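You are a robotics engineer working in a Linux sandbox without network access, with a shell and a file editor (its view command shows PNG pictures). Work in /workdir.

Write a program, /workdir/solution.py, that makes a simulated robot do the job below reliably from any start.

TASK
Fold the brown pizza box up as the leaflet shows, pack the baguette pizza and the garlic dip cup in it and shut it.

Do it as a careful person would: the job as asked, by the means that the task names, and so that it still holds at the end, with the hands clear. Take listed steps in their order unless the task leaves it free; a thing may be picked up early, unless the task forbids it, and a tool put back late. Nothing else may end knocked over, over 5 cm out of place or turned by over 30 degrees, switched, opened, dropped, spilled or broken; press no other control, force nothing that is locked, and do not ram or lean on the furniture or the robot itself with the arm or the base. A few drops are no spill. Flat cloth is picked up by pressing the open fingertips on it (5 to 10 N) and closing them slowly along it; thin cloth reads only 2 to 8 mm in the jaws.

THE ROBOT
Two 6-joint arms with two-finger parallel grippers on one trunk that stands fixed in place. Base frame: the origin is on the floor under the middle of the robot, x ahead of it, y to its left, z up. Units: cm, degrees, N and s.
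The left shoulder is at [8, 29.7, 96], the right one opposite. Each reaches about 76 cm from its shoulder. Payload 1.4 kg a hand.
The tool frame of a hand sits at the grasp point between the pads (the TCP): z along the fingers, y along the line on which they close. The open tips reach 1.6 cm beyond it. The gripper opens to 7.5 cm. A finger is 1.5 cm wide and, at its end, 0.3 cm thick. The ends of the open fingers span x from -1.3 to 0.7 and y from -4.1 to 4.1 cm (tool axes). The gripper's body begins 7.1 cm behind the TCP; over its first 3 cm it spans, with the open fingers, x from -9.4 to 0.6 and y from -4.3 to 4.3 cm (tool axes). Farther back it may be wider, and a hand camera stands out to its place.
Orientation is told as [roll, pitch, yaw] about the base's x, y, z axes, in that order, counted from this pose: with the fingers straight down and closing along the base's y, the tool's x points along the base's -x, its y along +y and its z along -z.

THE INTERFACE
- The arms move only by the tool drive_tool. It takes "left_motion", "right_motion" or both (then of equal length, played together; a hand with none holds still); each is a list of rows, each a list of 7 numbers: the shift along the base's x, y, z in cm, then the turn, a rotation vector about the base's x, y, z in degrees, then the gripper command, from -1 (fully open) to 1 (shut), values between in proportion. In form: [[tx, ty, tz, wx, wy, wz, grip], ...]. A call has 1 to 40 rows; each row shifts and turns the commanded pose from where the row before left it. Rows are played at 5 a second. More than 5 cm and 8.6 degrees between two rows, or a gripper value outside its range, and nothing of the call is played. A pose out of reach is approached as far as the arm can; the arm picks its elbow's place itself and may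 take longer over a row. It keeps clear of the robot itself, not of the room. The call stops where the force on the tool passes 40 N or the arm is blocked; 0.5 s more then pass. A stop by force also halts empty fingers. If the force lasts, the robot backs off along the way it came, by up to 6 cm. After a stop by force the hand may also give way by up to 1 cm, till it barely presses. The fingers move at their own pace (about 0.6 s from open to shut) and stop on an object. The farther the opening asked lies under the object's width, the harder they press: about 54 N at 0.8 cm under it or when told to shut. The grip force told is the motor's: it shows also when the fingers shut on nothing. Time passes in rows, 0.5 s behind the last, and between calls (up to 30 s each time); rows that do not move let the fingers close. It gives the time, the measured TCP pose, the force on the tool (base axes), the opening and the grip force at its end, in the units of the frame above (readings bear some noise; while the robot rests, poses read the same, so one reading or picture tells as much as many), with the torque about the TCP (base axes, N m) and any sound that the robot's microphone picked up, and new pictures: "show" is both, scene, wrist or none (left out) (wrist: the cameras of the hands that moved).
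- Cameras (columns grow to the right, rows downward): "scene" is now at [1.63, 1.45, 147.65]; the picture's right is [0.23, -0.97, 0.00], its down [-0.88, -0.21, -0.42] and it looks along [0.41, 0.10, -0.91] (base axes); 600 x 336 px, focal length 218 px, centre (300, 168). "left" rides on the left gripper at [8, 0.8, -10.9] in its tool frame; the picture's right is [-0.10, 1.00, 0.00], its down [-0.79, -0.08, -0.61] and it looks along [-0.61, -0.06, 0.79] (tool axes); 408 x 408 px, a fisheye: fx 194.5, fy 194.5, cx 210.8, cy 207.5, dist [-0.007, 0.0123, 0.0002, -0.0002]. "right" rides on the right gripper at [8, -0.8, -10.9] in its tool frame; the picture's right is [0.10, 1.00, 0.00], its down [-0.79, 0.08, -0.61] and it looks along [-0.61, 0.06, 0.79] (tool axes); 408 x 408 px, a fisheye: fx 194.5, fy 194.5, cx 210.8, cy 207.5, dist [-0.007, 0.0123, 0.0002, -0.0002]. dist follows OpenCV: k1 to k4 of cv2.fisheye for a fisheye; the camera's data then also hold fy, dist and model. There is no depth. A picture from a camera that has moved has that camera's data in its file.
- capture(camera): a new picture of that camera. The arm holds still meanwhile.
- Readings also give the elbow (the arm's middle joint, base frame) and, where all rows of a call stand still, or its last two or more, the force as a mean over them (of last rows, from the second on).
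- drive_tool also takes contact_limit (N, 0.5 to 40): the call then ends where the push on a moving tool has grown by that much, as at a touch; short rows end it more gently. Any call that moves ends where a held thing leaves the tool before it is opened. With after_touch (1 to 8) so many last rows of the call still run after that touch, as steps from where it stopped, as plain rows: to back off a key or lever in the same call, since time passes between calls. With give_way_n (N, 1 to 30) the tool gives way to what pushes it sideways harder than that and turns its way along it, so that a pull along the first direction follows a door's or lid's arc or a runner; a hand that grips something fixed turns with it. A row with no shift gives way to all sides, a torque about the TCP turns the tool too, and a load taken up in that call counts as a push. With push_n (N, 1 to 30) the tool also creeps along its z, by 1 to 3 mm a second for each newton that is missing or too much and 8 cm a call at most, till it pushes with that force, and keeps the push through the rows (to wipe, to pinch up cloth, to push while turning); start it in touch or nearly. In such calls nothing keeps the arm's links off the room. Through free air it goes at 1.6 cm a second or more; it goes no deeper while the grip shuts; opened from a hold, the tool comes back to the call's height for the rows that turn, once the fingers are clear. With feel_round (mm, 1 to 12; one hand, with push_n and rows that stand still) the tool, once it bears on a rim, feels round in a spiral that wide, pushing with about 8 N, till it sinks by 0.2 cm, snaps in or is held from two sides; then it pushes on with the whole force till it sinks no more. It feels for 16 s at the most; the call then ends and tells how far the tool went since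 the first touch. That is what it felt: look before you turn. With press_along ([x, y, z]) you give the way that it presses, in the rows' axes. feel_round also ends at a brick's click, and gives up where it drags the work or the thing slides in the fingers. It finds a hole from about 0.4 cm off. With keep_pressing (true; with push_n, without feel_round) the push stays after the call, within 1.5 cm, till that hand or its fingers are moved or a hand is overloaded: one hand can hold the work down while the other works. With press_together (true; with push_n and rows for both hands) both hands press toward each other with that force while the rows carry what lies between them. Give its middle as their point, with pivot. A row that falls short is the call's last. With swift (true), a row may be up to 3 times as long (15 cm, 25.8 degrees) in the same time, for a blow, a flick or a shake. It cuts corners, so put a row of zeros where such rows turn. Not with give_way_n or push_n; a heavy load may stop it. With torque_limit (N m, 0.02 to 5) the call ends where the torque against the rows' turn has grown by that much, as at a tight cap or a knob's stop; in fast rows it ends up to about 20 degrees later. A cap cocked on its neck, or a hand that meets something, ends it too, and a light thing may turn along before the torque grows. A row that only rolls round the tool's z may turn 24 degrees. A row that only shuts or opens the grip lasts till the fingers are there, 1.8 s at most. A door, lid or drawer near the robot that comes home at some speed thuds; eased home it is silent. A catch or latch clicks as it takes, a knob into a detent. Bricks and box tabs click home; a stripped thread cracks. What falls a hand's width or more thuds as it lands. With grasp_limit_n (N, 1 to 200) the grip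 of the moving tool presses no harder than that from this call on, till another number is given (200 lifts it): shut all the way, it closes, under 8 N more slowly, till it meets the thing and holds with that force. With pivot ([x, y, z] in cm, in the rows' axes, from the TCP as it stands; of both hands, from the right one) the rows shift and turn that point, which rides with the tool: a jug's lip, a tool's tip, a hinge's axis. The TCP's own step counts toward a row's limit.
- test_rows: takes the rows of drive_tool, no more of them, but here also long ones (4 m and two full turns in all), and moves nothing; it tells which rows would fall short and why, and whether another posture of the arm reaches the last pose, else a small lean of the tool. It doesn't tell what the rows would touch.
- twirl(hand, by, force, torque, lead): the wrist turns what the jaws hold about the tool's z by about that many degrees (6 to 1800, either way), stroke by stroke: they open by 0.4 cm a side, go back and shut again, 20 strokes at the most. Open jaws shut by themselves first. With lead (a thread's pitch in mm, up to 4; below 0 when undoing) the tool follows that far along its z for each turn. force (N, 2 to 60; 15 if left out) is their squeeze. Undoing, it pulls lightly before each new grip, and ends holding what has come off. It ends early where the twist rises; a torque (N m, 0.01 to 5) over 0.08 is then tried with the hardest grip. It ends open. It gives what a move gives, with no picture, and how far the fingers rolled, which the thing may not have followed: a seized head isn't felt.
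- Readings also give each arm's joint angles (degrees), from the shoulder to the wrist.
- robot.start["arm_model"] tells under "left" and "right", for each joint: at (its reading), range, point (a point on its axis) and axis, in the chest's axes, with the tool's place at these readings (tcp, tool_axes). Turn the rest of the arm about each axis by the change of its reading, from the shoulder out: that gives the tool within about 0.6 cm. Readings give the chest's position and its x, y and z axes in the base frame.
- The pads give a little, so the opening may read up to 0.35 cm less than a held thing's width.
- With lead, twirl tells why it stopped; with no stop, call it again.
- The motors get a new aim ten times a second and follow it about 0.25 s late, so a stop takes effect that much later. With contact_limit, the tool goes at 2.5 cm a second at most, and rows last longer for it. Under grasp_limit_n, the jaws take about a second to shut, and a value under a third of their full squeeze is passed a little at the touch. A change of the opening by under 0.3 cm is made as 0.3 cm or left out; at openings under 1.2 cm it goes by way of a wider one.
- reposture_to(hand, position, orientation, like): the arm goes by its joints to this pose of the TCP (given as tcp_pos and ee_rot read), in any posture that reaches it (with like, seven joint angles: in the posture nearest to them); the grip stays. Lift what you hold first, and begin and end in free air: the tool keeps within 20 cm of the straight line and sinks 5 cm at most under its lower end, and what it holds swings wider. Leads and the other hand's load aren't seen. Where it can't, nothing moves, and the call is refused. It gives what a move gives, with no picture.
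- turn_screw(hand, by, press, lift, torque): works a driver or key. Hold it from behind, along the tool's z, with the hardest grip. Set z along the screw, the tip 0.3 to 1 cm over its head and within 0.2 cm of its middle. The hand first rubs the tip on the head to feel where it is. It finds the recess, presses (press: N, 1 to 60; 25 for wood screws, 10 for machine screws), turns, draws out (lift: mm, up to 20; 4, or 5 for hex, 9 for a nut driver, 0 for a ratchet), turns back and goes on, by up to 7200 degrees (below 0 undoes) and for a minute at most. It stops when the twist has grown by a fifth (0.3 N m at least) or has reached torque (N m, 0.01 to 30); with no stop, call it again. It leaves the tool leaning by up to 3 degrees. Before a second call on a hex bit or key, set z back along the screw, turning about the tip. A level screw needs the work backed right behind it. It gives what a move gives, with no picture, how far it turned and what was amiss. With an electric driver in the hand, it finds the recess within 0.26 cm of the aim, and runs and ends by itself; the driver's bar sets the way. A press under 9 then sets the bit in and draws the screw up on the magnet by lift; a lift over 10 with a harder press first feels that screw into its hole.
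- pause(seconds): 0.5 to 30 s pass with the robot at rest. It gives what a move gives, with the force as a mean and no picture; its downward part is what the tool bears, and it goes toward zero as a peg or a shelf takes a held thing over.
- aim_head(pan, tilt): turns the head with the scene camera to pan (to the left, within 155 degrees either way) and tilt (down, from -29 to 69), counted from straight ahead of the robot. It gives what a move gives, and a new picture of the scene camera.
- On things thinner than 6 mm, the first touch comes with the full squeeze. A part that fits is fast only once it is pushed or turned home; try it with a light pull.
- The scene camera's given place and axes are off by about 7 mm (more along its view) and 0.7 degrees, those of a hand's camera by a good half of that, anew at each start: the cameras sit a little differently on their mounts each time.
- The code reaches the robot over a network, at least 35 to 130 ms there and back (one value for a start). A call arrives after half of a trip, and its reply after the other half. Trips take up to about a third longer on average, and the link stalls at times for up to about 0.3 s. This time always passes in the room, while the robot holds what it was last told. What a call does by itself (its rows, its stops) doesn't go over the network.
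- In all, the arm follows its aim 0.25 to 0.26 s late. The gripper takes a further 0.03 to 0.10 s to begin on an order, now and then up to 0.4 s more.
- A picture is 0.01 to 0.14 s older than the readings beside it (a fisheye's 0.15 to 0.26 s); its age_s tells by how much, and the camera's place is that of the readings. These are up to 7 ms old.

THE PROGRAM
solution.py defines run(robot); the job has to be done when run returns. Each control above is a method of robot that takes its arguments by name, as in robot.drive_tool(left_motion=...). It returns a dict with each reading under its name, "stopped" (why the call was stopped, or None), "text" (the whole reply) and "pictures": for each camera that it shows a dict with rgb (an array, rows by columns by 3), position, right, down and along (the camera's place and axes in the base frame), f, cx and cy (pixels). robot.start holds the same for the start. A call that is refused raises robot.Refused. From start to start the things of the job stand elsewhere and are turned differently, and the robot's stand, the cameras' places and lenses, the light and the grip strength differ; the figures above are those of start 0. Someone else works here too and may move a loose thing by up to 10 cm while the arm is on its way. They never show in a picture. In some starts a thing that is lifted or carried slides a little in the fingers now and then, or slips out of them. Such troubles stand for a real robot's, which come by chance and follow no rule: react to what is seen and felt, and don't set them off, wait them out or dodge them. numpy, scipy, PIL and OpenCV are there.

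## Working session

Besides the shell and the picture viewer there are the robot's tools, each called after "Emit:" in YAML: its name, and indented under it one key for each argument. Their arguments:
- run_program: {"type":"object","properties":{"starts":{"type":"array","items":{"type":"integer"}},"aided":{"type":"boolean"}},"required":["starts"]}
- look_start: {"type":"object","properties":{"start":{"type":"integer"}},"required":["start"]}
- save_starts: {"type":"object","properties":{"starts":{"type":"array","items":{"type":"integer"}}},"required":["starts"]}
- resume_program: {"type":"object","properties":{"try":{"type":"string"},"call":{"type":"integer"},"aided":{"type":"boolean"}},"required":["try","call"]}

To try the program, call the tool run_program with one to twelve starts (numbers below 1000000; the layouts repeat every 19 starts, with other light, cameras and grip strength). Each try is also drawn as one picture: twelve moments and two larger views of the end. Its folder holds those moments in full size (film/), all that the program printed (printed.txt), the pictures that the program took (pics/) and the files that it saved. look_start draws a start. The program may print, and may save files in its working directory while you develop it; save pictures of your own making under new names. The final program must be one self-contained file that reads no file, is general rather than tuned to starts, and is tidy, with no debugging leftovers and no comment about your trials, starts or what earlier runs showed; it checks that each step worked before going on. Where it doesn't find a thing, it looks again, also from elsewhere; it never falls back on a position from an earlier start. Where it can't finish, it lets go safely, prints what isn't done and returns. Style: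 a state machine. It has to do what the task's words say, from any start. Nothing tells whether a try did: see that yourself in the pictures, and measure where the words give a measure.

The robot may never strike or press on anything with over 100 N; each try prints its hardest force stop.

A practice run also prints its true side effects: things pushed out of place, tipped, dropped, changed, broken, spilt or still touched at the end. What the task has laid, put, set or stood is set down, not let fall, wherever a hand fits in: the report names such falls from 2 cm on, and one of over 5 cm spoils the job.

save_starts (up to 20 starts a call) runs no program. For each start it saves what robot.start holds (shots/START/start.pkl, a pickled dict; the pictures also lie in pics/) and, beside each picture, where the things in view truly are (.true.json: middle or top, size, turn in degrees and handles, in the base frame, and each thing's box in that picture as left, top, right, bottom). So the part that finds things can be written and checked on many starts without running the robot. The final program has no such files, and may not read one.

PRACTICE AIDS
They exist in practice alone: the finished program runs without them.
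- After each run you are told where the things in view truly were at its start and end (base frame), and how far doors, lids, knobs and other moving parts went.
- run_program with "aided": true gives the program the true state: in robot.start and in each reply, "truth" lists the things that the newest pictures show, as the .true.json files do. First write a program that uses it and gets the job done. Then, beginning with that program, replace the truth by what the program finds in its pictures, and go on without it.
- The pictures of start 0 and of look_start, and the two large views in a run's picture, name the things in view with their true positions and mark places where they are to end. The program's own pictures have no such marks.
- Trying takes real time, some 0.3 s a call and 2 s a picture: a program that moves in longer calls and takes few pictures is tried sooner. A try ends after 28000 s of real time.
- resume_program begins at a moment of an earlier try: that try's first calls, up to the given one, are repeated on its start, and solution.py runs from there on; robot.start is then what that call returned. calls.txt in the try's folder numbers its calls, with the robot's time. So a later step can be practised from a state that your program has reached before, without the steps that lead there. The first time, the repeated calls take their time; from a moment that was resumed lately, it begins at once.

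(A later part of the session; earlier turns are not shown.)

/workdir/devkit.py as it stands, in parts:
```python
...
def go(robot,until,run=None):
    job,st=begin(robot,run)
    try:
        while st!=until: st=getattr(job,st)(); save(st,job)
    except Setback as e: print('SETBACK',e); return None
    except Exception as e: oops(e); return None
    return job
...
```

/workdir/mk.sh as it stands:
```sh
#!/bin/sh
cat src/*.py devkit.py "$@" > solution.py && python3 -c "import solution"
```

```bash
cd /workdir && cat src/n_folder.py src/p_job.py; cat L M
```

```text
# ---------------------------------------------------------------- the steps of the folding

EARS = ('fear+', 'fear-', 'bear+', 'bear-')
LID = ('back', 'lid', 'flap', 'wing+', 'wing-')
ROLLS = (0, -15, 15, -28, 28)


class Folder(Worker):
    """Plans and carries out each kind of fold."""

    def bend_of(self, name):
        return sum(self.scene.angles[panel] for panel in FLAPS[name].panels)

    def plan_stroke(self, name, goal, least):
        flap, bend = FLAPS[name], self.bend_of(name)
        options = [Option(hand, stroke, 3 * (1 - effort) + abs(roll) / 70 + abs(along) / 25 + self.mover.way(hand, stroke.hover().pose) / 150)
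                   for flip in (1, -1) for roll in (0, -15, 15, -28, 28) for along in (0, -flap.spread, flap.spread) for effort in (1, .92)
                   for stroke in [Stroke(self.scene.box, flap, bend, goal, along, roll, flip, effort)] for hand in HANDS]
        return self.mover.choose(options, self.scene.obstacles(flap.panels + (EARS if name.startswith('side') else ())), least=least)

    def crease(self, name, wanted, goal):
        """Strokes a flap until it stays bent by `wanted`; `goal` is the overbend that should do it."""
        flap, body = FLAPS[name], self.body
        for _ in range(12):
            self.inspect(flap.panels[-1])
            if self.bend_of(name) >= wanted:
                return
            hand, stroke, _ = self.planned(lambda least: self.plan_stroke(name, goal, least))
            if not self.approach(hand, stroke.hover()):
                continue
            stroke = Stroke(self.scene.box, flap, stroke.bend, goal, *stroke.choices)
            body.move(hand, stroke.hover(), stroke.landing()[0], speed=2.5)
            down = body.move(hand, *stroke.landing()[1:], speed=.6, wait=1)
            stroke.anchor(body.pose(hand), body.width(hand))
            if down and body.move(hand, *stroke.taking(), speed=.6, wait=4, grasp_limit_n=8):
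                if stroke.bend < 30 and body.squeeze(hand) > 4:
                    stroke.feel(body.pose(hand), body.width(hand))
                body.move(hand, *stroke.bending(), speed=1.3, spin=3.5, wait=25 if stroke.end > 135 else 3, grasp_limit_n=stroke.squeeze)
            body.move(hand, *stroke.leaving(), wait=1)
            self.sight.box_may_move(.3, 1)
            self.sight.expect(max(stroke.gain() / 2, 5), **{flap.panels[-1]: stroke.bend + .8 * stroke.gain()})
            for ear in EARS if name.startswith('side') and stroke.end > 100 else ():
                self.sight.may_bend(3 * (ear[-1] == name[-1]), **{ear: 1})
            self.inspect(flap.panels[-1], hands=[hand])
            if stroke.end >= goal and self.bend_of(name) > stroke.bend + 2:
                goal = min(goal + (wanted + 3 - self.bend_of(name)) / .58, 168)
        raise Setback('the %s does not stay bent' % name)

    # The ears

    def plan_ear(self, ear, end, least):
        scene, hand = self.scene, 'left' if ear[0] == 'b' else 'right'
        side, (away, home) = 'side' + ear[-1], self.own_side(hand)
        out = (1 if ear[-1] == '+' else -1) * scene.box[:3, 0]
        axes = [(R, cost + .3 * (R[:, 2] @ away > -.1)) for R, cost in free_axes([away, unit(away + out), out, home], (10, 20, 30))]
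        room = scene.obstacles((ear, side)), scene.box_balls(set(PANELS) - {side}), least
        first = self.mover.choose([Option(hand, sweep, cost + 2 * sweep.tipping())
                                   for R, cost in axes for sweep in [EarSweep(scene, ear, 85, R, R)]], *room)
        if first is None:
            return None
        R0 = first.move.R0
        turns = [np.degrees(Rotation.from_matrix(R @ R0.T).magnitude()) for R, _ in axes]
        whole = self.mover.choose([Option(hand, sweep, cost / 2 + by / 200 + sweep.touch(end)[3] / 3)
                                   for (R, cost), by in zip(axes, turns) if by < 110 for sweep in [EarSweep(scene, ear, end, R0, R)]], *room)
        spots = [(0, v if hand == 'right' else -v) for v in (4, 7)]
        hold = whole and self.plan_hold(other(hand), spots, -20 * Z, swept(whole), least)
        return hold and (whole, hold)

    def sweep_ear(self, ear, wanted, end):
        scene, body, sight, side = self.scene, self.body, self.sight, 'side' + ear[-1]
        for _ in range(5):
            self.inspect(ear, side, within=3)
            if scene.angles[ear] >= wanted:
                return
            if scene.angles[side] < 72:
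                self.crease(side, 78, 90)
            (hand, sweep, _), hold = self.planned(lambda least: self.plan_ear(ear, end, least))
            self.hold(hold)
            if self.approach(hand, sweep.starting()[0]):
                sweep = EarSweep(scene, ear, end, sweep.R0, sweep.R1)
                if body.move(hand, *sweep.starting(), speed=1.2):
                    body.move(hand, *sweep.ending(), speed=1.2, wait=10)
                body.move(hand, *sweep.leaving(), wait=1)
                sight.box_may_move(.3, 1.5)
                sight.may_bend(5, **{side: 1})
                sight.expect(22, **{ear: 65})
            self.let_go()
            self.inspect(ear, side, within=3)
            if scene.angles[ear] > 50:
                end = min(end + (wanted + 4 - scene.angles[ear]) / .58, 172)
        raise Setback('an ear does not stay in')

    # The front wall

    def plan_roll(self, least):
        scene = self.scene
        options = [Option('right', Roll(scene.box, roll, flip), abs(roll) / 70) for flip in (1, -1) for roll in ROLLS]
        roll = self.mover.choose(options, scene.obstacles(('front', 'top', 'inner', 'fear+', 'fear-')), least=least)
        hold = roll and self.plan_hold('left', [(0, 4), (0, 7)], -26 * Z - 4 * scene.box[:3, 1], swept(roll), least)
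        return hold and (roll, hold)

    def roll_over(self):
        body = self.body
        (hand, roll, _), hold = self.planned(self.plan_roll)
        self.hold(hold)
        if not self.approach(hand, roll.landing()[0]):
            raise Setback('the box has been moved')
        roll.box, body.clicks = self.scene.box, 0
        body.move(hand, *roll.landing()[:2])
        body.move(hand, *roll.landing()[2:], speed=.7, wait=2)
        body.move(hand, *roll.raising(), speed=1, spin=3, wait=1)
        over, stalls = 38, 0
        while over < 165 and stalls < 4:
            goals = [roll.turning(o, min(o / 6, 14) + 3 * stalls) for o in np.linspace(over, min(over + 22, 178), 3)[1:]]
            body.move(hand, *goals, speed=.8, spin=3, wait=2, grasp_limit_n=20)
            over, before = roll.turned(roll.inner_tip(body.pose(hand), body.width(hand))), over
            stalls += over < before + 5
        if over < 165:
            body.move(hand, *[roll.turning(o, 2) for o in (over - 15, 60, 45)], roll.goal((-15, 10), 45, 4.8), speed=1.5, spin=5)
            raise Setback('the inner wall does not roll over')
        body.move(hand, roll.pinching(opening=1.), wait=2)
        body.move(hand, roll.pinching(), wait=6, grasp_limit_n=20)
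        body.move(hand, roll.pinching(14), roll.pinching(27), speed=.5, wait=3)
        body.move(hand, *roll.leaving(), speed=1.5)
        self.let_go()
        self.sight.box_may_move(.4, 1.5)
        self.sight.expect(1, **{'front': 89.5, 'top': 80, 'inner': 99, 'fear+': 90, 'fear-': 90})
        self.sight.expect(2, **{'side+': 89, 'side-': 89})

    def press_tabs(self):
        """Presses on the wall's top until both tabs have clicked into their slots."""
        def pressing(u, force, R):
            return Press(self.scene.box[:3, :3] @ R, place(self.scene.box, [u, -9.05, 4.75]), -force * Z)

        axes = [grip_axes(closing, lean, roll) for closing in (X, -X, Y, -Y) for lean in (0, 12, -12) for roll in (0, 12, -12)]
        for u, force in ((0, 20), (4.5, 23), (-4.5, 23), (0, 27)):
            hand, press, _ = self.planned(lambda least: self.mover.choose(
                [Option(hand, pressing(u, force, R), (1 + R[2, 2]) * 8 + abs(R[1, 1]) / 3) for R in axes for hand in HANDS],
                self.scene.obstacles(('front', 'top', 'inner', 'fear+', 'fear-')), least=least))
            R = self.scene.box[:3, :3].T @ press.R
            if self.approach(hand, press.hover()):
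                press = pressing(u, force, R)
                self.body.move(hand, press.hover(), press.landing()[0])
                self.body.move(hand, *press.landing()[1:], speed=.4, wait=4)
                self.body.move(hand, *press.leaving())
            if self.body.clicks >= 2:
                self.sight.expect(1, top=86, inner=93)
                return
        raise Setback('the tabs do not click')

    # The back wall

    def plan_lid(self, least):
        scene, lift = self.scene, None
        obstacles = scene.obstacles(LID)
        if scene.opened() < 14:
            lift = self.mover.choose([Option('left', LidLift(scene, top, roll, flip), abs(roll) / 100 + (80 - top) / 30)
                                      for top in (80, 70, 60) for roll in (*ROLLS, 38, -38) for flip in (1, -1)], obstacles, least=least)
            if lift is None:
                return None
        push = self.mover.choose([Option('left', LidPush(scene, 106, roll, flip), abs(roll) / 70)
                                  for roll in ROLLS for flip in (1, -1)], obstacles, least=least)
        hold = push and self.plan_hold('right', [(0, 2), (3, 0), (0, -2), (3, -4)], -15 * Z,
                                       np.vstack([swept(option) for option in (lift, push) if option]), least)
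        return hold and (lift or push, hold)

    def lift_lid(self):
        """Bends the back wall and the lid up past upright; they then stay raised at a slant."""
        scene, body, sight = self.scene, self.body, self.sight
        for _ in range(5):
            (hand, move, _), hold = self.planned(self.plan_lid)
            self.hold(hold)
            if not self.approach(hand, move.hover()):
                self.let_go()
                continue
            move.box = scene.box
            if isinstance(move, LidLift):
                body.move(hand, move.hover(), move.goal(0, 4.), speed=1.5, wait=1)
                body.move(hand, move.goal(0, 0.), wait=6, grasp_limit_n=20)
                body.move(hand, *move.lifting(), spin=5, wait=8)
                body.move(hand, *move.lowering(), spin=5, wait=1)
                body.move(hand, *move.leaving())
                sight.expect(3, back=14, lid=5)
            else:
                body.move(hand, *move.pushing(), spin=5, wait=15)
                body.move(hand, *move.leaving(38), speed=3, wait=1)
                sight.expect(3, back=28, lid=7)
            sight.box_may_move(.3, 1.5)
            sight.may_bend(8, back=1, lid=.2)
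            sight.may_bend(3, flap=1)
            self.let_go()
            self.inspect('back', 'lid', within=3)
            if isinstance(move, LidPush) and scene.opened() > 24:
                return
        raise Setback('the lid does not stay up')

    # Packing

    def inside(self, name):
        """Tells whether the food lies on the box's floor, clear of the walls."""
        spine = place(inverse(self.scene.box), np.c_[Layout.spine(name, self.scene.food[name]), np.zeros(5)])
        return abs(spine[:, :2] - [0, .2]).max() + FOOD[name].width / 2 < 8.3

    def berths(self, name):
        """Places in the box for a food, each with its cost."""
        if name == 'baguette':
            spots = [(0, 3.3, 0, 0), (0, -2.9, 0, .1), (3.1, .2, 90, .05), (-3.1, .2, 90, .05)]
        else:
            taken = place(inverse(self.scene.box), np.c_[Layout.spine('baguette', self.scene.food['baguette']), np.zeros(5)])
            spots = [(u, v + .2, 0, max(8 - room, 0) / 3 + np.hypot(u, v) / 20) for u in (-4, -3, 0, 3, 4) for v in (-4, -3, 0, 3, 4)
                     for room in [cdist([(u, v + .2)], taken[:, :2]).min()] if room > 6.2]
        return [(self.scene.box @ frame(turn(Z, yaw), [u, v, CARD]), cost) for u, v, yaw, cost in spots]


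# ---------------------------------------------------------------- the job

HOME = np.array([40., 15, 2])  # x, y and yaw of the box where both arms reach all its folds
HEAD_VIEWS = ((10, 58), (-10, 55), (28, 52))


class Job(Folder):
    """The state machine. Each state does what is still missing of its step, checks it, and names the next state."""

    def survey(self):
        for hand in HANDS:
            self.mover.park(hand)
        for pan, tilt in HEAD_VIEWS:
            self.body.aim_head(pan, tilt)
            shot = self.sight.shoot('scene')
            if self.sight.find(shot):
                break
        else:
            raise Setback('the box is not in sight')
        self.spot_food(shot)
        map_bench(self.sight, shot)
        for hand, v in zip(HANDS, (10, -2)):
            for azimuth, slant, yaw in ((0, 10, 0), (45, 25, 50), (-45, 25, -50), (180, 15, 0)):
                sights = [(slanted(azimuth, slant), 0)] + [(slanted(a, s), .2 + s / 200) for a in (-40, 0, 40) for s in (20, 40)]
                if self.view([hand], place(self.scene.box, [0, v, 0]), 28, sights, (yaw - 25, yaw, yaw + 25)):
                    self.look(hand)
            self.mover.park(hand)
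        shot = self.look('scene')
        if shot is None:
            raise Setback('the box is not in sight')
        self.spot_food(shot)
        map_bench(self.sight, shot)
        return 'make_room'

    def make_room(self):
        self.slide(self.layout().stations(HOME)[0])
        return 'raise_sides'

    def raise_sides(self):
        for name in ('side+', 'side-'):
            self.crease(name, 83, 148)
        return 'fold_ears'

    def fold_ears(self):
        for ear in EARS:
            self.sweep_ear(ear, *((68, 152) if ear[0] == 'f' else (76, 160)))
        for name in ('side+', 'side-'):
            self.crease(name, 85, 90)
        return 'roll_front'

    def roll_front(self):
        self.crease('inner', 13, 60)
        self.roll_over()
        return 'lock_front'

    def lock_front(self):
        self.press_tabs()
        return 'crease_lid'

    def crease_lid(self):
        for name in ('wing+', 'wing-'):
            self.crease(name, 85, 156)
        self.crease('flap', 64, 122)
        return 'raise_back'

    def raise_back(self):
        self.lift_lid()
        return 'pack'

    def pack(self):
        for name in FOOD:
            self.find_closely(name)
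            if not self.inside(name):
                self.carry(name, self.berths(name))
                self.find_closely(name)
            if not self.inside(name):
                raise Setback('the %s does not lie well in the box' % name)
            self.packed = sorted({*self.packed, name})
        return 'shut'
#!/bin/sh
date; for f in $(ls -d runs/$(ls runs | tail -1 | cut -c1-3)_*); do echo "== $f"; cut -c1-${W:-150} $f/log.txt | tail -${1:-70}; done
#!/bin/sh
export OMP_NUM_THREADS=1 OPENBLAS_NUM_THREADS=1
python3 mock.py $1 0 2 4 6 8 10 12 14 16 18 > /tmp/m0 2>&1 & python3 mock.py $1 1 3 5 7 9 11 13 15 17 > /tmp/m1 2>&1; wait; cat /tmp/m0 /tmp/m1 | cut -c1-260
```

```bash
cd /workdir && cat > r.py <<'E'
VERBOSE=False
def run(robot): go(robot,'shut')
E
./mk.sh r.py
```

```text
(no output)
```

Emit:
run_program:
  starts: [0,14,4]
  aided: true

```text
start 0: the program ran to its end; ended at 1364 s after 527 calls; force stops 2, the hardest at 40 N; side effects: garlic dip cup was dropped, not set down; garlic dip cup was let fall 5 cm into its place; picture: runs/061_start0/film.png
truly, at the start (base frame, cm): brown pizza box middle [40.0, 25.4, 74.1], turned -15.0 degrees; baguette pizza middle [43.1, -3.2, 75.3], turned -5.0 degrees; brown pizza box inside top [40.0, 25.6, 74.3], turned -15.0 degrees; garlic dip cup middle [61.0, 14.1, 75.4], turned 53.0 degrees; brown pizza box left side middle [29.2, 28.3, 74.1], turned to 0.0 degrees (shut 90.0, open 0.0); brown pizza box left front ear middle [26.1, 16.8, 74.1], turned to -0.0 degrees (shut 90.0, open 0.0); brown pizza box left back ear middle [32.2, 39.6, 74.1], turned to 0.0 degrees (shut 90.0, open 0.0); brown pizza box front wall middle [37.0, 14.1, 74.1], turned to -0.0 degrees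 (shut 90.0, open 0.0); brown pizza box wall top middle [36.3, 11.7, 74.1], turned to 0.0 degrees (shut 90.0, open 0.0); brown pizza box back wall middle [43.0, 36.7, 74.1], turned to -0.0 degrees (shut 90.0, open 0.0); brown pizza box inner wall middle [35.7, 9.3, 74.1], turned to 0.0 degrees (shut 90.0, open 0.0); brown pizza box right side middle [50.8, 22.5, 74.1], turned to 0.0 degrees (shut 90.0, open 0.0); brown pizza box right front ear middle [47.7, 11.0, 74.1], turned to -0.0 degrees (shut 90.0, open 0.0); brown pizza box left lid wing middle [36.1, 50.5, 74.1], turned to 0.0 degrees (shut 90.0, open 0.0); brown pizza box right back ear middle [53.8, 33.8, 74.1], turned to 0.0 degrees (shut 90.0, open 0.0); brown pizza box lid middle [45.9, 47.6, 74.1], turned to 0.0 degrees (shut 90.0, open 0.0)
truly, at the end (base frame, cm): brown pizza box middle [36.3, 3.7, 74.1], turned -4.0 degrees; baguette pizza middle [35.4, 6.6, 75.6], turned -3.0 degrees; brown pizza box inside top [36.3, 3.9, 74.3], turned -4.0 degrees; garlic dip cup middle [49.5, 7.6, 75.4], turned 55.0 degrees; brown pizza box right side middle [45.4, 3.1, 76.3], turned to 89.0 degrees (shut 90.0, open 0.0); brown pizza box right front ear middle [42.0, -6.0, 76.3], turned to 89.5 degrees (shut 90.0, open 0.0); brown pizza box right back ear middle [43.6, 12.4, 76.3], turned to 91.1 degrees (shut 90.0, open 0.0); brown pizza box wall top middle [35.7, -5.5, 78.5], turned to 86.1 degrees (shut 90.0, open 0.0); brown pizza box inner wall middle [35.7, -5.2, 76.4], turned to 92.9 degrees (shut 90.0, open 0.0); brown pizza box front wall middle [35.6, -5.9, 76.3], turned to 89.3 degrees (shut 90.0, open 0.0); brown pizza box right lid wing middle [46.5, 22.4, 83.8], turned to 80.8 degrees (shut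 90.0, open 0.0); brown pizza box back wall middle [37.1, 14.9, 75.5], turned to 38.0 degrees (shut 90.0, open 0.0); brown pizza box left front ear middle [29.3, -5.1, 76.4], turned to 89.5 degrees (shut 90.0, open 0.0); brown pizza box left back ear middle [30.3, 13.1, 76.3], turned to 95.4 degrees (shut 90.0, open 0.0); brown pizza box left side middle [27.2, 4.3, 76.3], turned to 88.9 degrees (shut 90.0, open 0.0); brown pizza box lid middle [37.7, 23.8, 82.3], turned to -0.5 degrees (shut 90.0, open 0.0)
truly, parts that move: brown pizza box left side turns from 90 (shut) to 0 (open) degrees: 0 at the start, 0 to 145.1 on the way, 88.9 at the end; brown pizza box left front ear turns from 90 (shut) to 0 (open) degrees: -0 at the start, -25.1 to 154.4 on the way, 89.5 at the end; brown pizza box left back ear turns from 90 (shut) to 0 (open) degrees: 0 at the start, -25.1 to 172 on the way, 95.4 at the end; brown pizza box front wall turns from 90 (shut) to 0 (open) degrees: -0 at the start, -0.1 to 90.8 on the way, 89.3 at the end; brown pizza box wall top turns from 90 (shut) to 0 (open) degrees: 0 at the start, 0 to 97.4 on the way, 86.1 at the end; brown pizza box back wall turns from 90 (shut) to 0 (open) degrees: -0 at the start, -0.1 to 90.7 on the way, 38 at the end; brown pizza box inner wall turns from 90 (shut) to 0 (open) degrees: 0 at the start, 0 to 103.8 on the way, 92.9 at the end; brown pizza box right side turns from 90 (shut) to 0 (open) degrees: 0 at the start, 0 to 147.5 on the way, 89 at the end

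start 14: the program ran to its end; ended at 802 s after 299 calls; force stops 0; side effects: none; picture: runs/061_start14/film.png
truly, at the start (base frame, cm): brown pizza box middle [42.3, 7.5, 74.1], turned 5.0 degrees; baguette pizza middle [42.9, -18.7, 75.3], turned 151.0 degrees; brown pizza box inside top [42.3, 7.6, 74.3], turned 5.0 degrees; garlic dip cup middle [59.8, -13.9, 75.4], turned -13.0 degrees; brown pizza box left side middle [31.2, 6.5, 74.1], turned to 0.0 degrees (shut 90.0, open 0.0); brown pizza box left back ear middle [30.2, 18.1, 74.1], turned to 0.0 degrees (shut 90.0, open 0.0); brown pizza box back wall middle [41.3, 19.2, 74.1], turned to -0.0 degrees (shut 90.0, open 0.0); brown pizza box left front ear middle [32.2, -5.4, 74.1], turned to -0.0 degrees (shut 90.0, open 0.0); brown pizza box left lid wing middle [30.1, 29.7, 74.1], turned to 0.0 degrees (shut 90.0, open 0.0); brown pizza box inner wall middle [43.8, -9.1, 74.1], turned to 0.0 degrees (shut 90.0, open 0.0); brown pizza box front wall middle [43.4, -4.2, 74.1], turned to -0.0 degrees (shut 90.0, open 0.0); brown pizza box lid middle [40.4, 30.3, 74.1], turned to 0.0 degrees (shut 90.0, open 0.0); brown pizza box wall top middle [43.6, -6.7, 74.1], turned to 0.0 degrees (shut 90.0, open 0.0); brown pizza box right side middle [53.5, 8.4, 74.1], turned to 0.0 degrees (shut 90.0, open 0.0); brown pizza box right back ear middle [52.5, 20.1, 74.1], turned to 0.0 degrees (shut 90.0, open 0.0); brown pizza box right lid wing middle [50.6, 31.5, 74.1], turned to 0.0 degrees (shut 90.0, open 0.0)
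truly, at the end (base frame, cm): brown pizza box middle [36.8, 13.7, 74.1], turned -1.0 degrees; baguette pizza middle [42.9, -18.7, 75.3], turned 151.0 degrees; brown pizza box inside top [36.8, 13.9, 74.3], turned -1.0 degrees; garlic dip cup middle [59.8, -13.9, 75.4], turned -13.0 degrees; brown pizza box right side middle [46.0, 13.5, 76.3], turned to 84.0 degrees (shut 90.0, open 0.0); brown pizza box right back ear middle [43.8, 22.7, 76.5], turned to 93.5 degrees (shut 90.0, open 0.0); brown pizza box right front ear middle [43.2, 4.5, 76.6], turned to 93.3 degrees (shut 90.0, open 0.0); brown pizza box back wall middle [37.0, 25.4, 74.2], turned to 0.0 degrees (shut 90.0, open 0.0); brown pizza box left back ear middle [29.6, 22.8, 76.9], turned to 95.9 degrees (shut 90.0, open 0.0); brown pizza box front wall middle [36.6, 2.0, 74.2], turned to 0.1 degrees (shut 90.0, open 0.0); brown pizza box right lid wing middle [47.4, 36.7, 74.2], turned to 0.0 degrees (shut 90.0, open 0.0); brown pizza box wall top middle [36.5, -0.5, 74.2], turned to -0.0 degrees (shut 90.0, open 0.0); brown pizza box left side middle [27.1, 13.9, 76.2], turned to 74.0 degrees (shut 90.0, open 0.0); brown pizza box left front ear middle [29.6, 4.4, 77.0], turned to 86.4 degrees (shut 90.0, open 0.0); brown pizza box inner wall middle [36.5, -2.9, 74.2], turned to -0.0 degrees (shut 90.0, open 0.0); brown pizza box lid middle [37.2, 36.6, 74.2], turned to -0.0 degrees (shut 90.0, open 0.0)
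truly, parts that move: brown pizza box left side turns from 90 (shut) to 0 (open) degrees: 0 at the start, 0 to 141.7 on the way, 74 at the end; brown pizza box left back ear turns from 90 (shut) to 0 (open) degrees: 0 at the start, -15.7 to 172 on the way, 95.9 at the end; brown pizza box back wall turns from 90 (shut) to 0 (open) degrees: -0 at the start, -0 to 0.1 on the way, 0 at the end; brown pizza box left front ear turns from 90 (shut) to 0 (open) degrees: -0 at the start, -15.7 to 157.8 on the way, 86.4 at the end; brown pizza box left lid wing turns from 90 (shut) to 0 (open) degrees: 0 at the start, 0 to 0 on the way, 0 at the end; brown pizza box inner wall turns from 90 (shut) to 0 (open) degrees: 0 at the start, 0 to 0 on the way, -0 at the end; brown pizza box front wall turns from 90 (shut) to 0 (open) degrees: -0 at the start, -0 to 0.2 on the way, 0.1 at the end; brown pizza box lid turns from 90 (shut) to 0 (open) degrees: 0 at the start, -0.1 to 0 on the way, -0 at the end

start 4: the program ran to its end; ended at 74 s after 29 calls; force stops 0; side effects: baguette pizza broken; baguette pizza is still touched; picture: runs/061_start4/film.png
truly, at the start (base frame, cm): brown pizza box middle [43.1, 31.6, 74.1], turned 9.0 degrees; baguette pizza middle [40.6, -1.4, 75.3], turned 18.0 degrees; brown pizza box inside top [43.1, 31.7, 74.3], turned 9.0 degrees; garlic dip cup middle [59.2, -0.3, 75.4], turned -167.0 degrees; brown pizza box left side middle [32.1, 29.7, 74.1], turned to 0.0 degrees (shut 90.0, open 0.0); brown pizza box left back ear middle [30.2, 41.2, 74.1], turned to 0.0 degrees (shut 90.0, open 0.0); brown pizza box left front ear middle [34.1, 17.9, 74.1], turned to -0.0 degrees (shut 90.0, open 0.0); brown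 pizza box back wall middle [41.2, 43.1, 74.1], turned to -0.0 degrees (shut 90.0, open 0.0); brown pizza box front wall middle [45.1, 20.0, 74.1], turned to -0.0 degrees (shut 90.0, open 0.0); brown pizza box wall top middle [45.5, 17.5, 74.1], turned to 0.0 degrees (shut 90.0, open 0.0); brown pizza box left lid wing middle [29.2, 52.8, 74.1], turned to 0.0 degrees (shut 90.0, open 0.0); brown pizza box inner wall middle [45.9, 15.1, 74.1], turned to 0.0 degrees (shut 90.0, open 0.0); brown pizza box right side middle [54.2, 33.4, 74.1], turned to 0.0 degrees (shut 90.0, open 0.0); brown pizza box lid middle [39.4, 54.2, 74.1], turned to 0.0 degrees (shut 90.0, open 0.0); brown pizza box right back ear middle [52.3, 44.9, 74.1], turned to 0.0 degrees (shut 90.0, open 0.0); brown pizza box right front ear middle [56.2, 21.6, 74.1], turned to -0.0 degrees (shut 90.0, open 0.0)
truly, at the end (base frame, cm): brown pizza box middle [43.1, 31.6, 74.1], turned 9.0 degrees; baguette pizza middle [54.7, -9.0, 76.2], turned 1.0 degrees; brown pizza box inside top [43.1, 31.7, 74.3], turned 9.0 degrees; garlic dip cup middle [59.2, -0.3, 75.4], turned -167.0 degrees; brown pizza box inner wall middle [45.9, 15.1, 74.1], turned to 0.0 degrees (shut 90.0, open 0.0); brown pizza box wall top middle [45.5, 17.5, 74.1], turned to 0.0 degrees (shut 90.0, open 0.0); brown pizza box left lid wing middle [29.2, 52.8, 74.1], turned to 0.0 degrees (shut 90.0, open 0.0); brown pizza box right front ear middle [56.2, 21.6, 74.1], turned to -0.0 degrees (shut 90.0, open 0.0); brown pizza box front wall middle [45.1, 20.0, 74.1], turned to -0.0 degrees (shut 90.0, open 0.0); brown pizza box left back ear middle [30.2, 41.2, 74.1], turned to 0.0 degrees (shut 90.0, open 0.0); brown pizza box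 lid middle [39.4, 54.2, 74.1], turned to 0.0 degrees (shut 90.0, open 0.0); brown pizza box left front ear middle [34.1, 17.9, 74.1], turned to -0.0 degrees (shut 90.0, open 0.0); brown pizza box back wall middle [41.2, 43.1, 74.1], turned to -0.0 degrees (shut 90.0, open 0.0); brown pizza box lid flap middle [37.6, 64.8, 74.1], turned to 0.0 degrees (shut 90.0, open 0.0); brown pizza box left side middle [32.1, 29.7, 74.1], turned to 0.0 degrees (shut 90.0, open 0.0); brown pizza box right lid wing middle [49.4, 56.1, 74.1], turned to 0.0 degrees (shut 90.0, open 0.0)
truly, parts that move: brown pizza box left side turns from 90 (shut) to 0 (open) degrees: 0 at the start, 0 to 0 on the way, 0 at the end; brown pizza box left back ear turns from 90 (shut) to 0 (open) degrees: 0 at the start, 0 to 0 on the way, 0 at the end; brown pizza box left front ear turns from 90 (shut) to 0 (open) degrees: -0 at the start, -0 to -0 on the way, -0 at the end; brown pizza box back wall turns from 90 (shut) to 0 (open) degrees: -0 at the start, -0 to -0 on the way, -0 at the end; brown pizza box front wall turns from 90 (shut) to 0 (open) degrees: -0 at the start, -0 to -0 on the way, -0 at the end; brown pizza box wall top turns from 90 (shut) to 0 (open) degrees: 0 at the start, 0 to 0 on the way, 0 at the end; brown pizza box left lid wing turns from 90 (shut) to 0 (open) degrees: 0 at the start, 0 to 0 on the way, 0 at the end; brown pizza box inner wall turns from 90 (shut) to 0 (open) degrees: 0 at the start, 0 to 0 on the way, 0 at the end
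```

```bash
cd /workdir && ./L 45
```

```text
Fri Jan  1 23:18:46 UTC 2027
== runs/061_start0
STROKE #439 t1144 from 5 end 60 0.0 0.0 1.0 1.0 inset 2.20 z -0.33 skew -0.3
  felt 2.70
  -> #442 flap=24
  #444 see l ok 347 0.96 -0.2 0.0 0.2 -0.0 top=76/86~2 flap=19/24~2
STROKE #450 t1164 from 19 end 110 0.0 0.0 1.0 1.0 inset 2.46 z -0.27 skew 0.0
  felt 2.28
  -> #453 flap=59
  #455 see l ok 286 0.90 -0.2 0.0 0.2 0.1 top=75/86~2 bear+=94/91~2
  #457 see l ok 173 0.98 -0.2 -0.0 0.2 -0.1 top=75/86~2 bear+=95/91~2
STROKE #459 t1184 from 56 end 122 0.0 0.0 1.0 1.0 inset 4.11 z -0.23 skew 0.0
  -> #462 flap=66
=== raise_back at #464 t=1195 #464 
SLIDE 37.7 16.5 -7.9 -> 38.0 13.0 -6.0
  slide from 37.7 16.5 -7.9 ('left', '0 4', '1.0 0.0 0.0', '0.0 0.0 -1.0')
  #466 see l ok 168 0.99 -0.0 0.0 0.2 0.1 top=73/86~2 bear+=94/91~1
  #469 box moved 0.2 -2.5 1.0
  #471 see s ok 198 1.00 -0.0 -0.2 0.2 -0.1 front=86/89~1 top=74/86~2 bear+=94/91~2
  #472 see l ok 176 0.99 -0.0 -0.2 0.2 -0.1 front=86/89~1 top=73/86~2 inner=96/93~3
  slid 38.0 13.7 -7.1
  #478 see l ok 241 0.90 -0.0 -0.2 0.2 -0.0 front=86/89~1 top=73/86~2 inner=96/93~3 bear+=94/91~1
  #485 box moved -0.9 -10.1 0.0
  #492 ! the right forearm leant on something, up to 5 N
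  #493 ! the right forearm leant on something, up to 5 N
  #494 ! the right forearm leant on something, up to 5 N
  #497 see r ok 223 0.82 -0.0 -0.4 0.2 0.4 top=71/86~2 inner=97/93~2 bear+=94/91~2 lid=4/-0~2 flap=65/42~3 wing+=88/73~1
=== pack at #497 t=1288 #497 back=38 flap=42 wing+=73
CARRY baguette 55.3 -7.6 31.5 true 55.3 -7.5 75.3 30.0 0.0 4
  #501 see r ok 93 0.74 -0.0 -0.3 0.2 0.4 top=71/86~2 inner=97/93~2 bear+=94/91~2 lid=4/-0~2 flap=64/42~3 wing+=88/73~2
  #504 held right 4.51 2.5 0.4 0.3 -0.9 true 55.3 -7.4 75.3 30.0 1.0
  #505 held right 4.51 2.8 0.5 -0.1 -0.9 true 36.2 6.6 80.4 -6.0 1.0
  #508 see r ok 133 0.60 0.0 -0.2 0.2 0.3 top=69/86~2 inner=99/93~2 lid=3/-0~1 flap=64/42~3 wing+=87/73~2
  set 37.6 6.4 174.0 true 36.3 6.6 75.6 -7.0 0.0
  #512 see l ok 79 0.93 0.1 -0.2 0.2 0.0 top=69/86~2 inner=100/93~2 lid=3/-0~1 flap=62/42~3 wing+=87/73~2
CARRY cup 60.8 14.0 0.0 true 61.0 14.1 75.4 53.0 0.0 5
  #516 see l ok 119 1.14 0.1 -0.2 0.2 -0.1 top=68/86~2 inner=99/93~2 lid=4/-0~1 flap=62/42~3 wing+=87/73~2
  #519 held left 5.08 7.0 0.3 -0.4 -0.9 true 60.9 13.9 75.5 53.0 0.0
  #520 box moved -0.6 0.0 3.0
  #520 ! left hand out of reach, approached as far as the arm can: row 22 (row 22: the arm would meet the other arm; sh
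  #520 held left 5.05 5.4 0.3 -0.4 -0.9 true 48.0 7.4 80.9 54.0 3.0
  #521 ! left hand out of reach, approached as far as the arm can: row 1 (row 1: the arm would meet the other arm; shor
  #522 ! left hand out of reach, approached as far as the arm can: row 1 (row 1: the arm would meet the other arm; shor
  #523 see l ok 128 0.86 0.8 -0.2 0.2 -3.1 top=69/86~2 back=33/38~1 inner=99/93~2 lid=4/-0~1 flap=62/42~3 wing+=87/81~2
  set 50.6 6.8 0.0 true 49.5 7.6 75.4 55.0 0.0
  #527 see r ok 90 0.84 0.8 -0.2 0.2 -2.9 top=70/86~2 back=33/38~1 inner=100/93~2 lid=4/-0~1 flap=62/42~3 wing+=87/81~1
SETBACK the cup does not lie well in the box
== runs/061_start14
  #95 see l ok 106 0.97 -0.2 0.3 0.1 0.4 bear+=-3/-6~2
STROKE #99 t238 from -0 end 30 0.0 0.0 -1.0 1.0 inset 0.93 z -0.15 skew -0.6
  felt 0.95
  -> #102 side-=9
STROKE #108 t258 from 11 end 60 0.0 15.0 -1.0 1.0 inset 2.57 z 0.21 skew 0.0
  felt 2.55
  -> #111 side-=23
STROKE #117 t281 from 24 end 110 0.0 15.0 -1.0 1.0 inset 2.81 z 0.23 skew 0.0
  felt 2.87
  -> #120 side-=52
STROKE #126 t307 from 53 end 132 0.0 15.0 -1.0 1.0 inset 4.30 z 0.19 skew 0.0
  -> #129 side-=67
STROKE #135 t331 from 67 end 148 0.0 15.0 -1.0 1.0 inset 5.12 z 0.13 skew 0.0
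  -> #138 side-=82
=== fold_ears at #140 t=349 #140 
  #163 see l ok 117 1.00 -0.6 0.1 -0.2 0.6 
  #181 ! left hand out of reach, approached as far as the arm can: row 12 (row 12: the arm would meet the robot's body;
  #190 see r ok 184 0.99 -0.8 0.2 -0.2 0.7 bear-=93/96~3
STROKE #195 t528 from 74 end 90 0.0 0.0 1.0 1.0 inset 5.43 z -0.14 skew 0.0
  -> #198 side-=74 bear-=96 fear-=87 bear+=94 fear+=94
STROKE #204 t551 from 84 end 98 0.0 0.0 1.0 1.0 inset 5.53 z -0.17 skew 0.0
  -> #207 
STROKE #213 t575 from 84 end 98 0.0 0.0 1.0 1.0 inset 5.42 z -0.06 skew 0.0
  -> #216 
STROKE #222 t598 from 84 end 98 0.0 0.0 1.0 1.0 inset 5.58 z -0.13 skew 0.0
  -> #225 
STROKE #231 t622 from 84 end 98 0.0 0.0 1.0 1.0 inset 5.60 z -0.16 skew 0.0
  -> #234 
STROKE #240 t646 from 84 end 98 0.0 0.0 1.0 1.0 inset 5.41 z -0.11 skew 0.0
  -> #243 
STROKE #249 t669 from 84 end 98 0.0 0.0 1.0 1.0 inset 5.52 z -0.14 skew 0.0
  -> #252 
STROKE #258 t692 from 84 end 98 0.0 0.0 1.0 1.0 inset 5.35 z -0.12 skew 0.0
  -> #261 
STROKE #267 t716 from 84 end 98 0.0 0.0 1.0 1.0 inset 5.37 z -0.14 skew 0.0
  -> #270 
STROKE #276 t740 from 84 end 98 0.0 0.0 1.0 1.0 inset 5.38 z -0.13 skew 0.0
  -> #279 
  #281 see l ok 107 0.98 -0.3 0.1 -0.2 1.0 bear-=93/96~4
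  #283 see l ok 111 1.00 -0.4 0.1 -0.2 0.9 
STROKE #285 t764 from 84 end 98 0.0 0.0 1.0 1.0 inset 5.31 z -0.13 skew 0.0
  -> #288 
STROKE #294 t788 from 84 end 98 0.0 0.0 1.0 1.0 inset 5.33 z -0.15 skew 0.0
  -> #297 
SETBACK the side+ does not stay bent
== runs/061_start4
=== make_room at #21 t=48 #21 
SLIDE 43.2 31.3 9.9 -> 40.0 15.0 2.0
CARRY baguette 40.8 -1.4 18.0 true 40.6 -1.4 75.3 18.0 0.0 9
  #28 held right 4.61 2.3 0.5 0.2 -0.9 true 40.5 -1.2 75.3 19.0 0.0
  #29 held right 3.2 7.1 0.5 -0.0 -0.9 true 54.7 -9.0 76.2 1.0 13.0
SETBACK the baguette is not in the fingers
```

```bash
cd /workdir; cat runs/061_start4/log.txt | cut -c1-170; tail -12 runs/061_start4/calls.txt | cut -c1-250; ls runs/061_start4 runs/061_start4/pics | head -60
```

```text
=== make_room at #21 t=48 #21 
SLIDE 43.2 31.3 9.9 -> 40.0 15.0 2.0
CARRY baguette 40.8 -1.4 18.0 true 40.6 -1.4 75.3 18.0 0.0 9
  #28 held right 4.61 2.3 0.5 0.2 -0.9 true 40.5 -1.2 75.3 19.0 0.0
  #29 held right 3.2 7.1 0.5 -0.0 -0.9 true 54.7 -9.0 76.2 1.0 13.0
SETBACK the baguette is not in the fingers
18 40.2 s drive_tool
19 40.3 s capture
20 48.3 s drive_tool
21 48.4 s capture
22 57.2 s drive_tool
23 57.2 s capture
24 62.2 s drive_tool
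25 62.3 s capture
26 63.8 s drive_tool
27 65.4 s drive_tool
28 69.0 s drive_tool
29 74.0 s drive_tool
runs/061_start4:
calls.txt
film
film.png
log.txt
pics
printed.txt
shot_0004.pkl
shot_0006.pkl
shot_0008.pkl
shot_0010.pkl
shot_0012.pkl
shot_0015.pkl
shot_0017.pkl
shot_0019.pkl
shot_0021.pkl
shot_0023.pkl
shot_0025.pkl
solution.py
state_21.pkl

runs/061_start4/pics:
000_left.json
000_left.png
000_right.json
000_right.png
000_scene.json
000_scene.png
004_scene.json
004_scene.png
005_scene.json
005_scene.png
008_left.json
008_left.png
010_left.json
010_left.png
013_left.json
013_left.png
015_left.json
015_left.png
020_right.json
020_right.png
022_right.json
022_right.png
024_right.json
024_right.png
027_scene.json
027_scene.png
030_right.json
030_right.png
033_right.json
033_right.png
```

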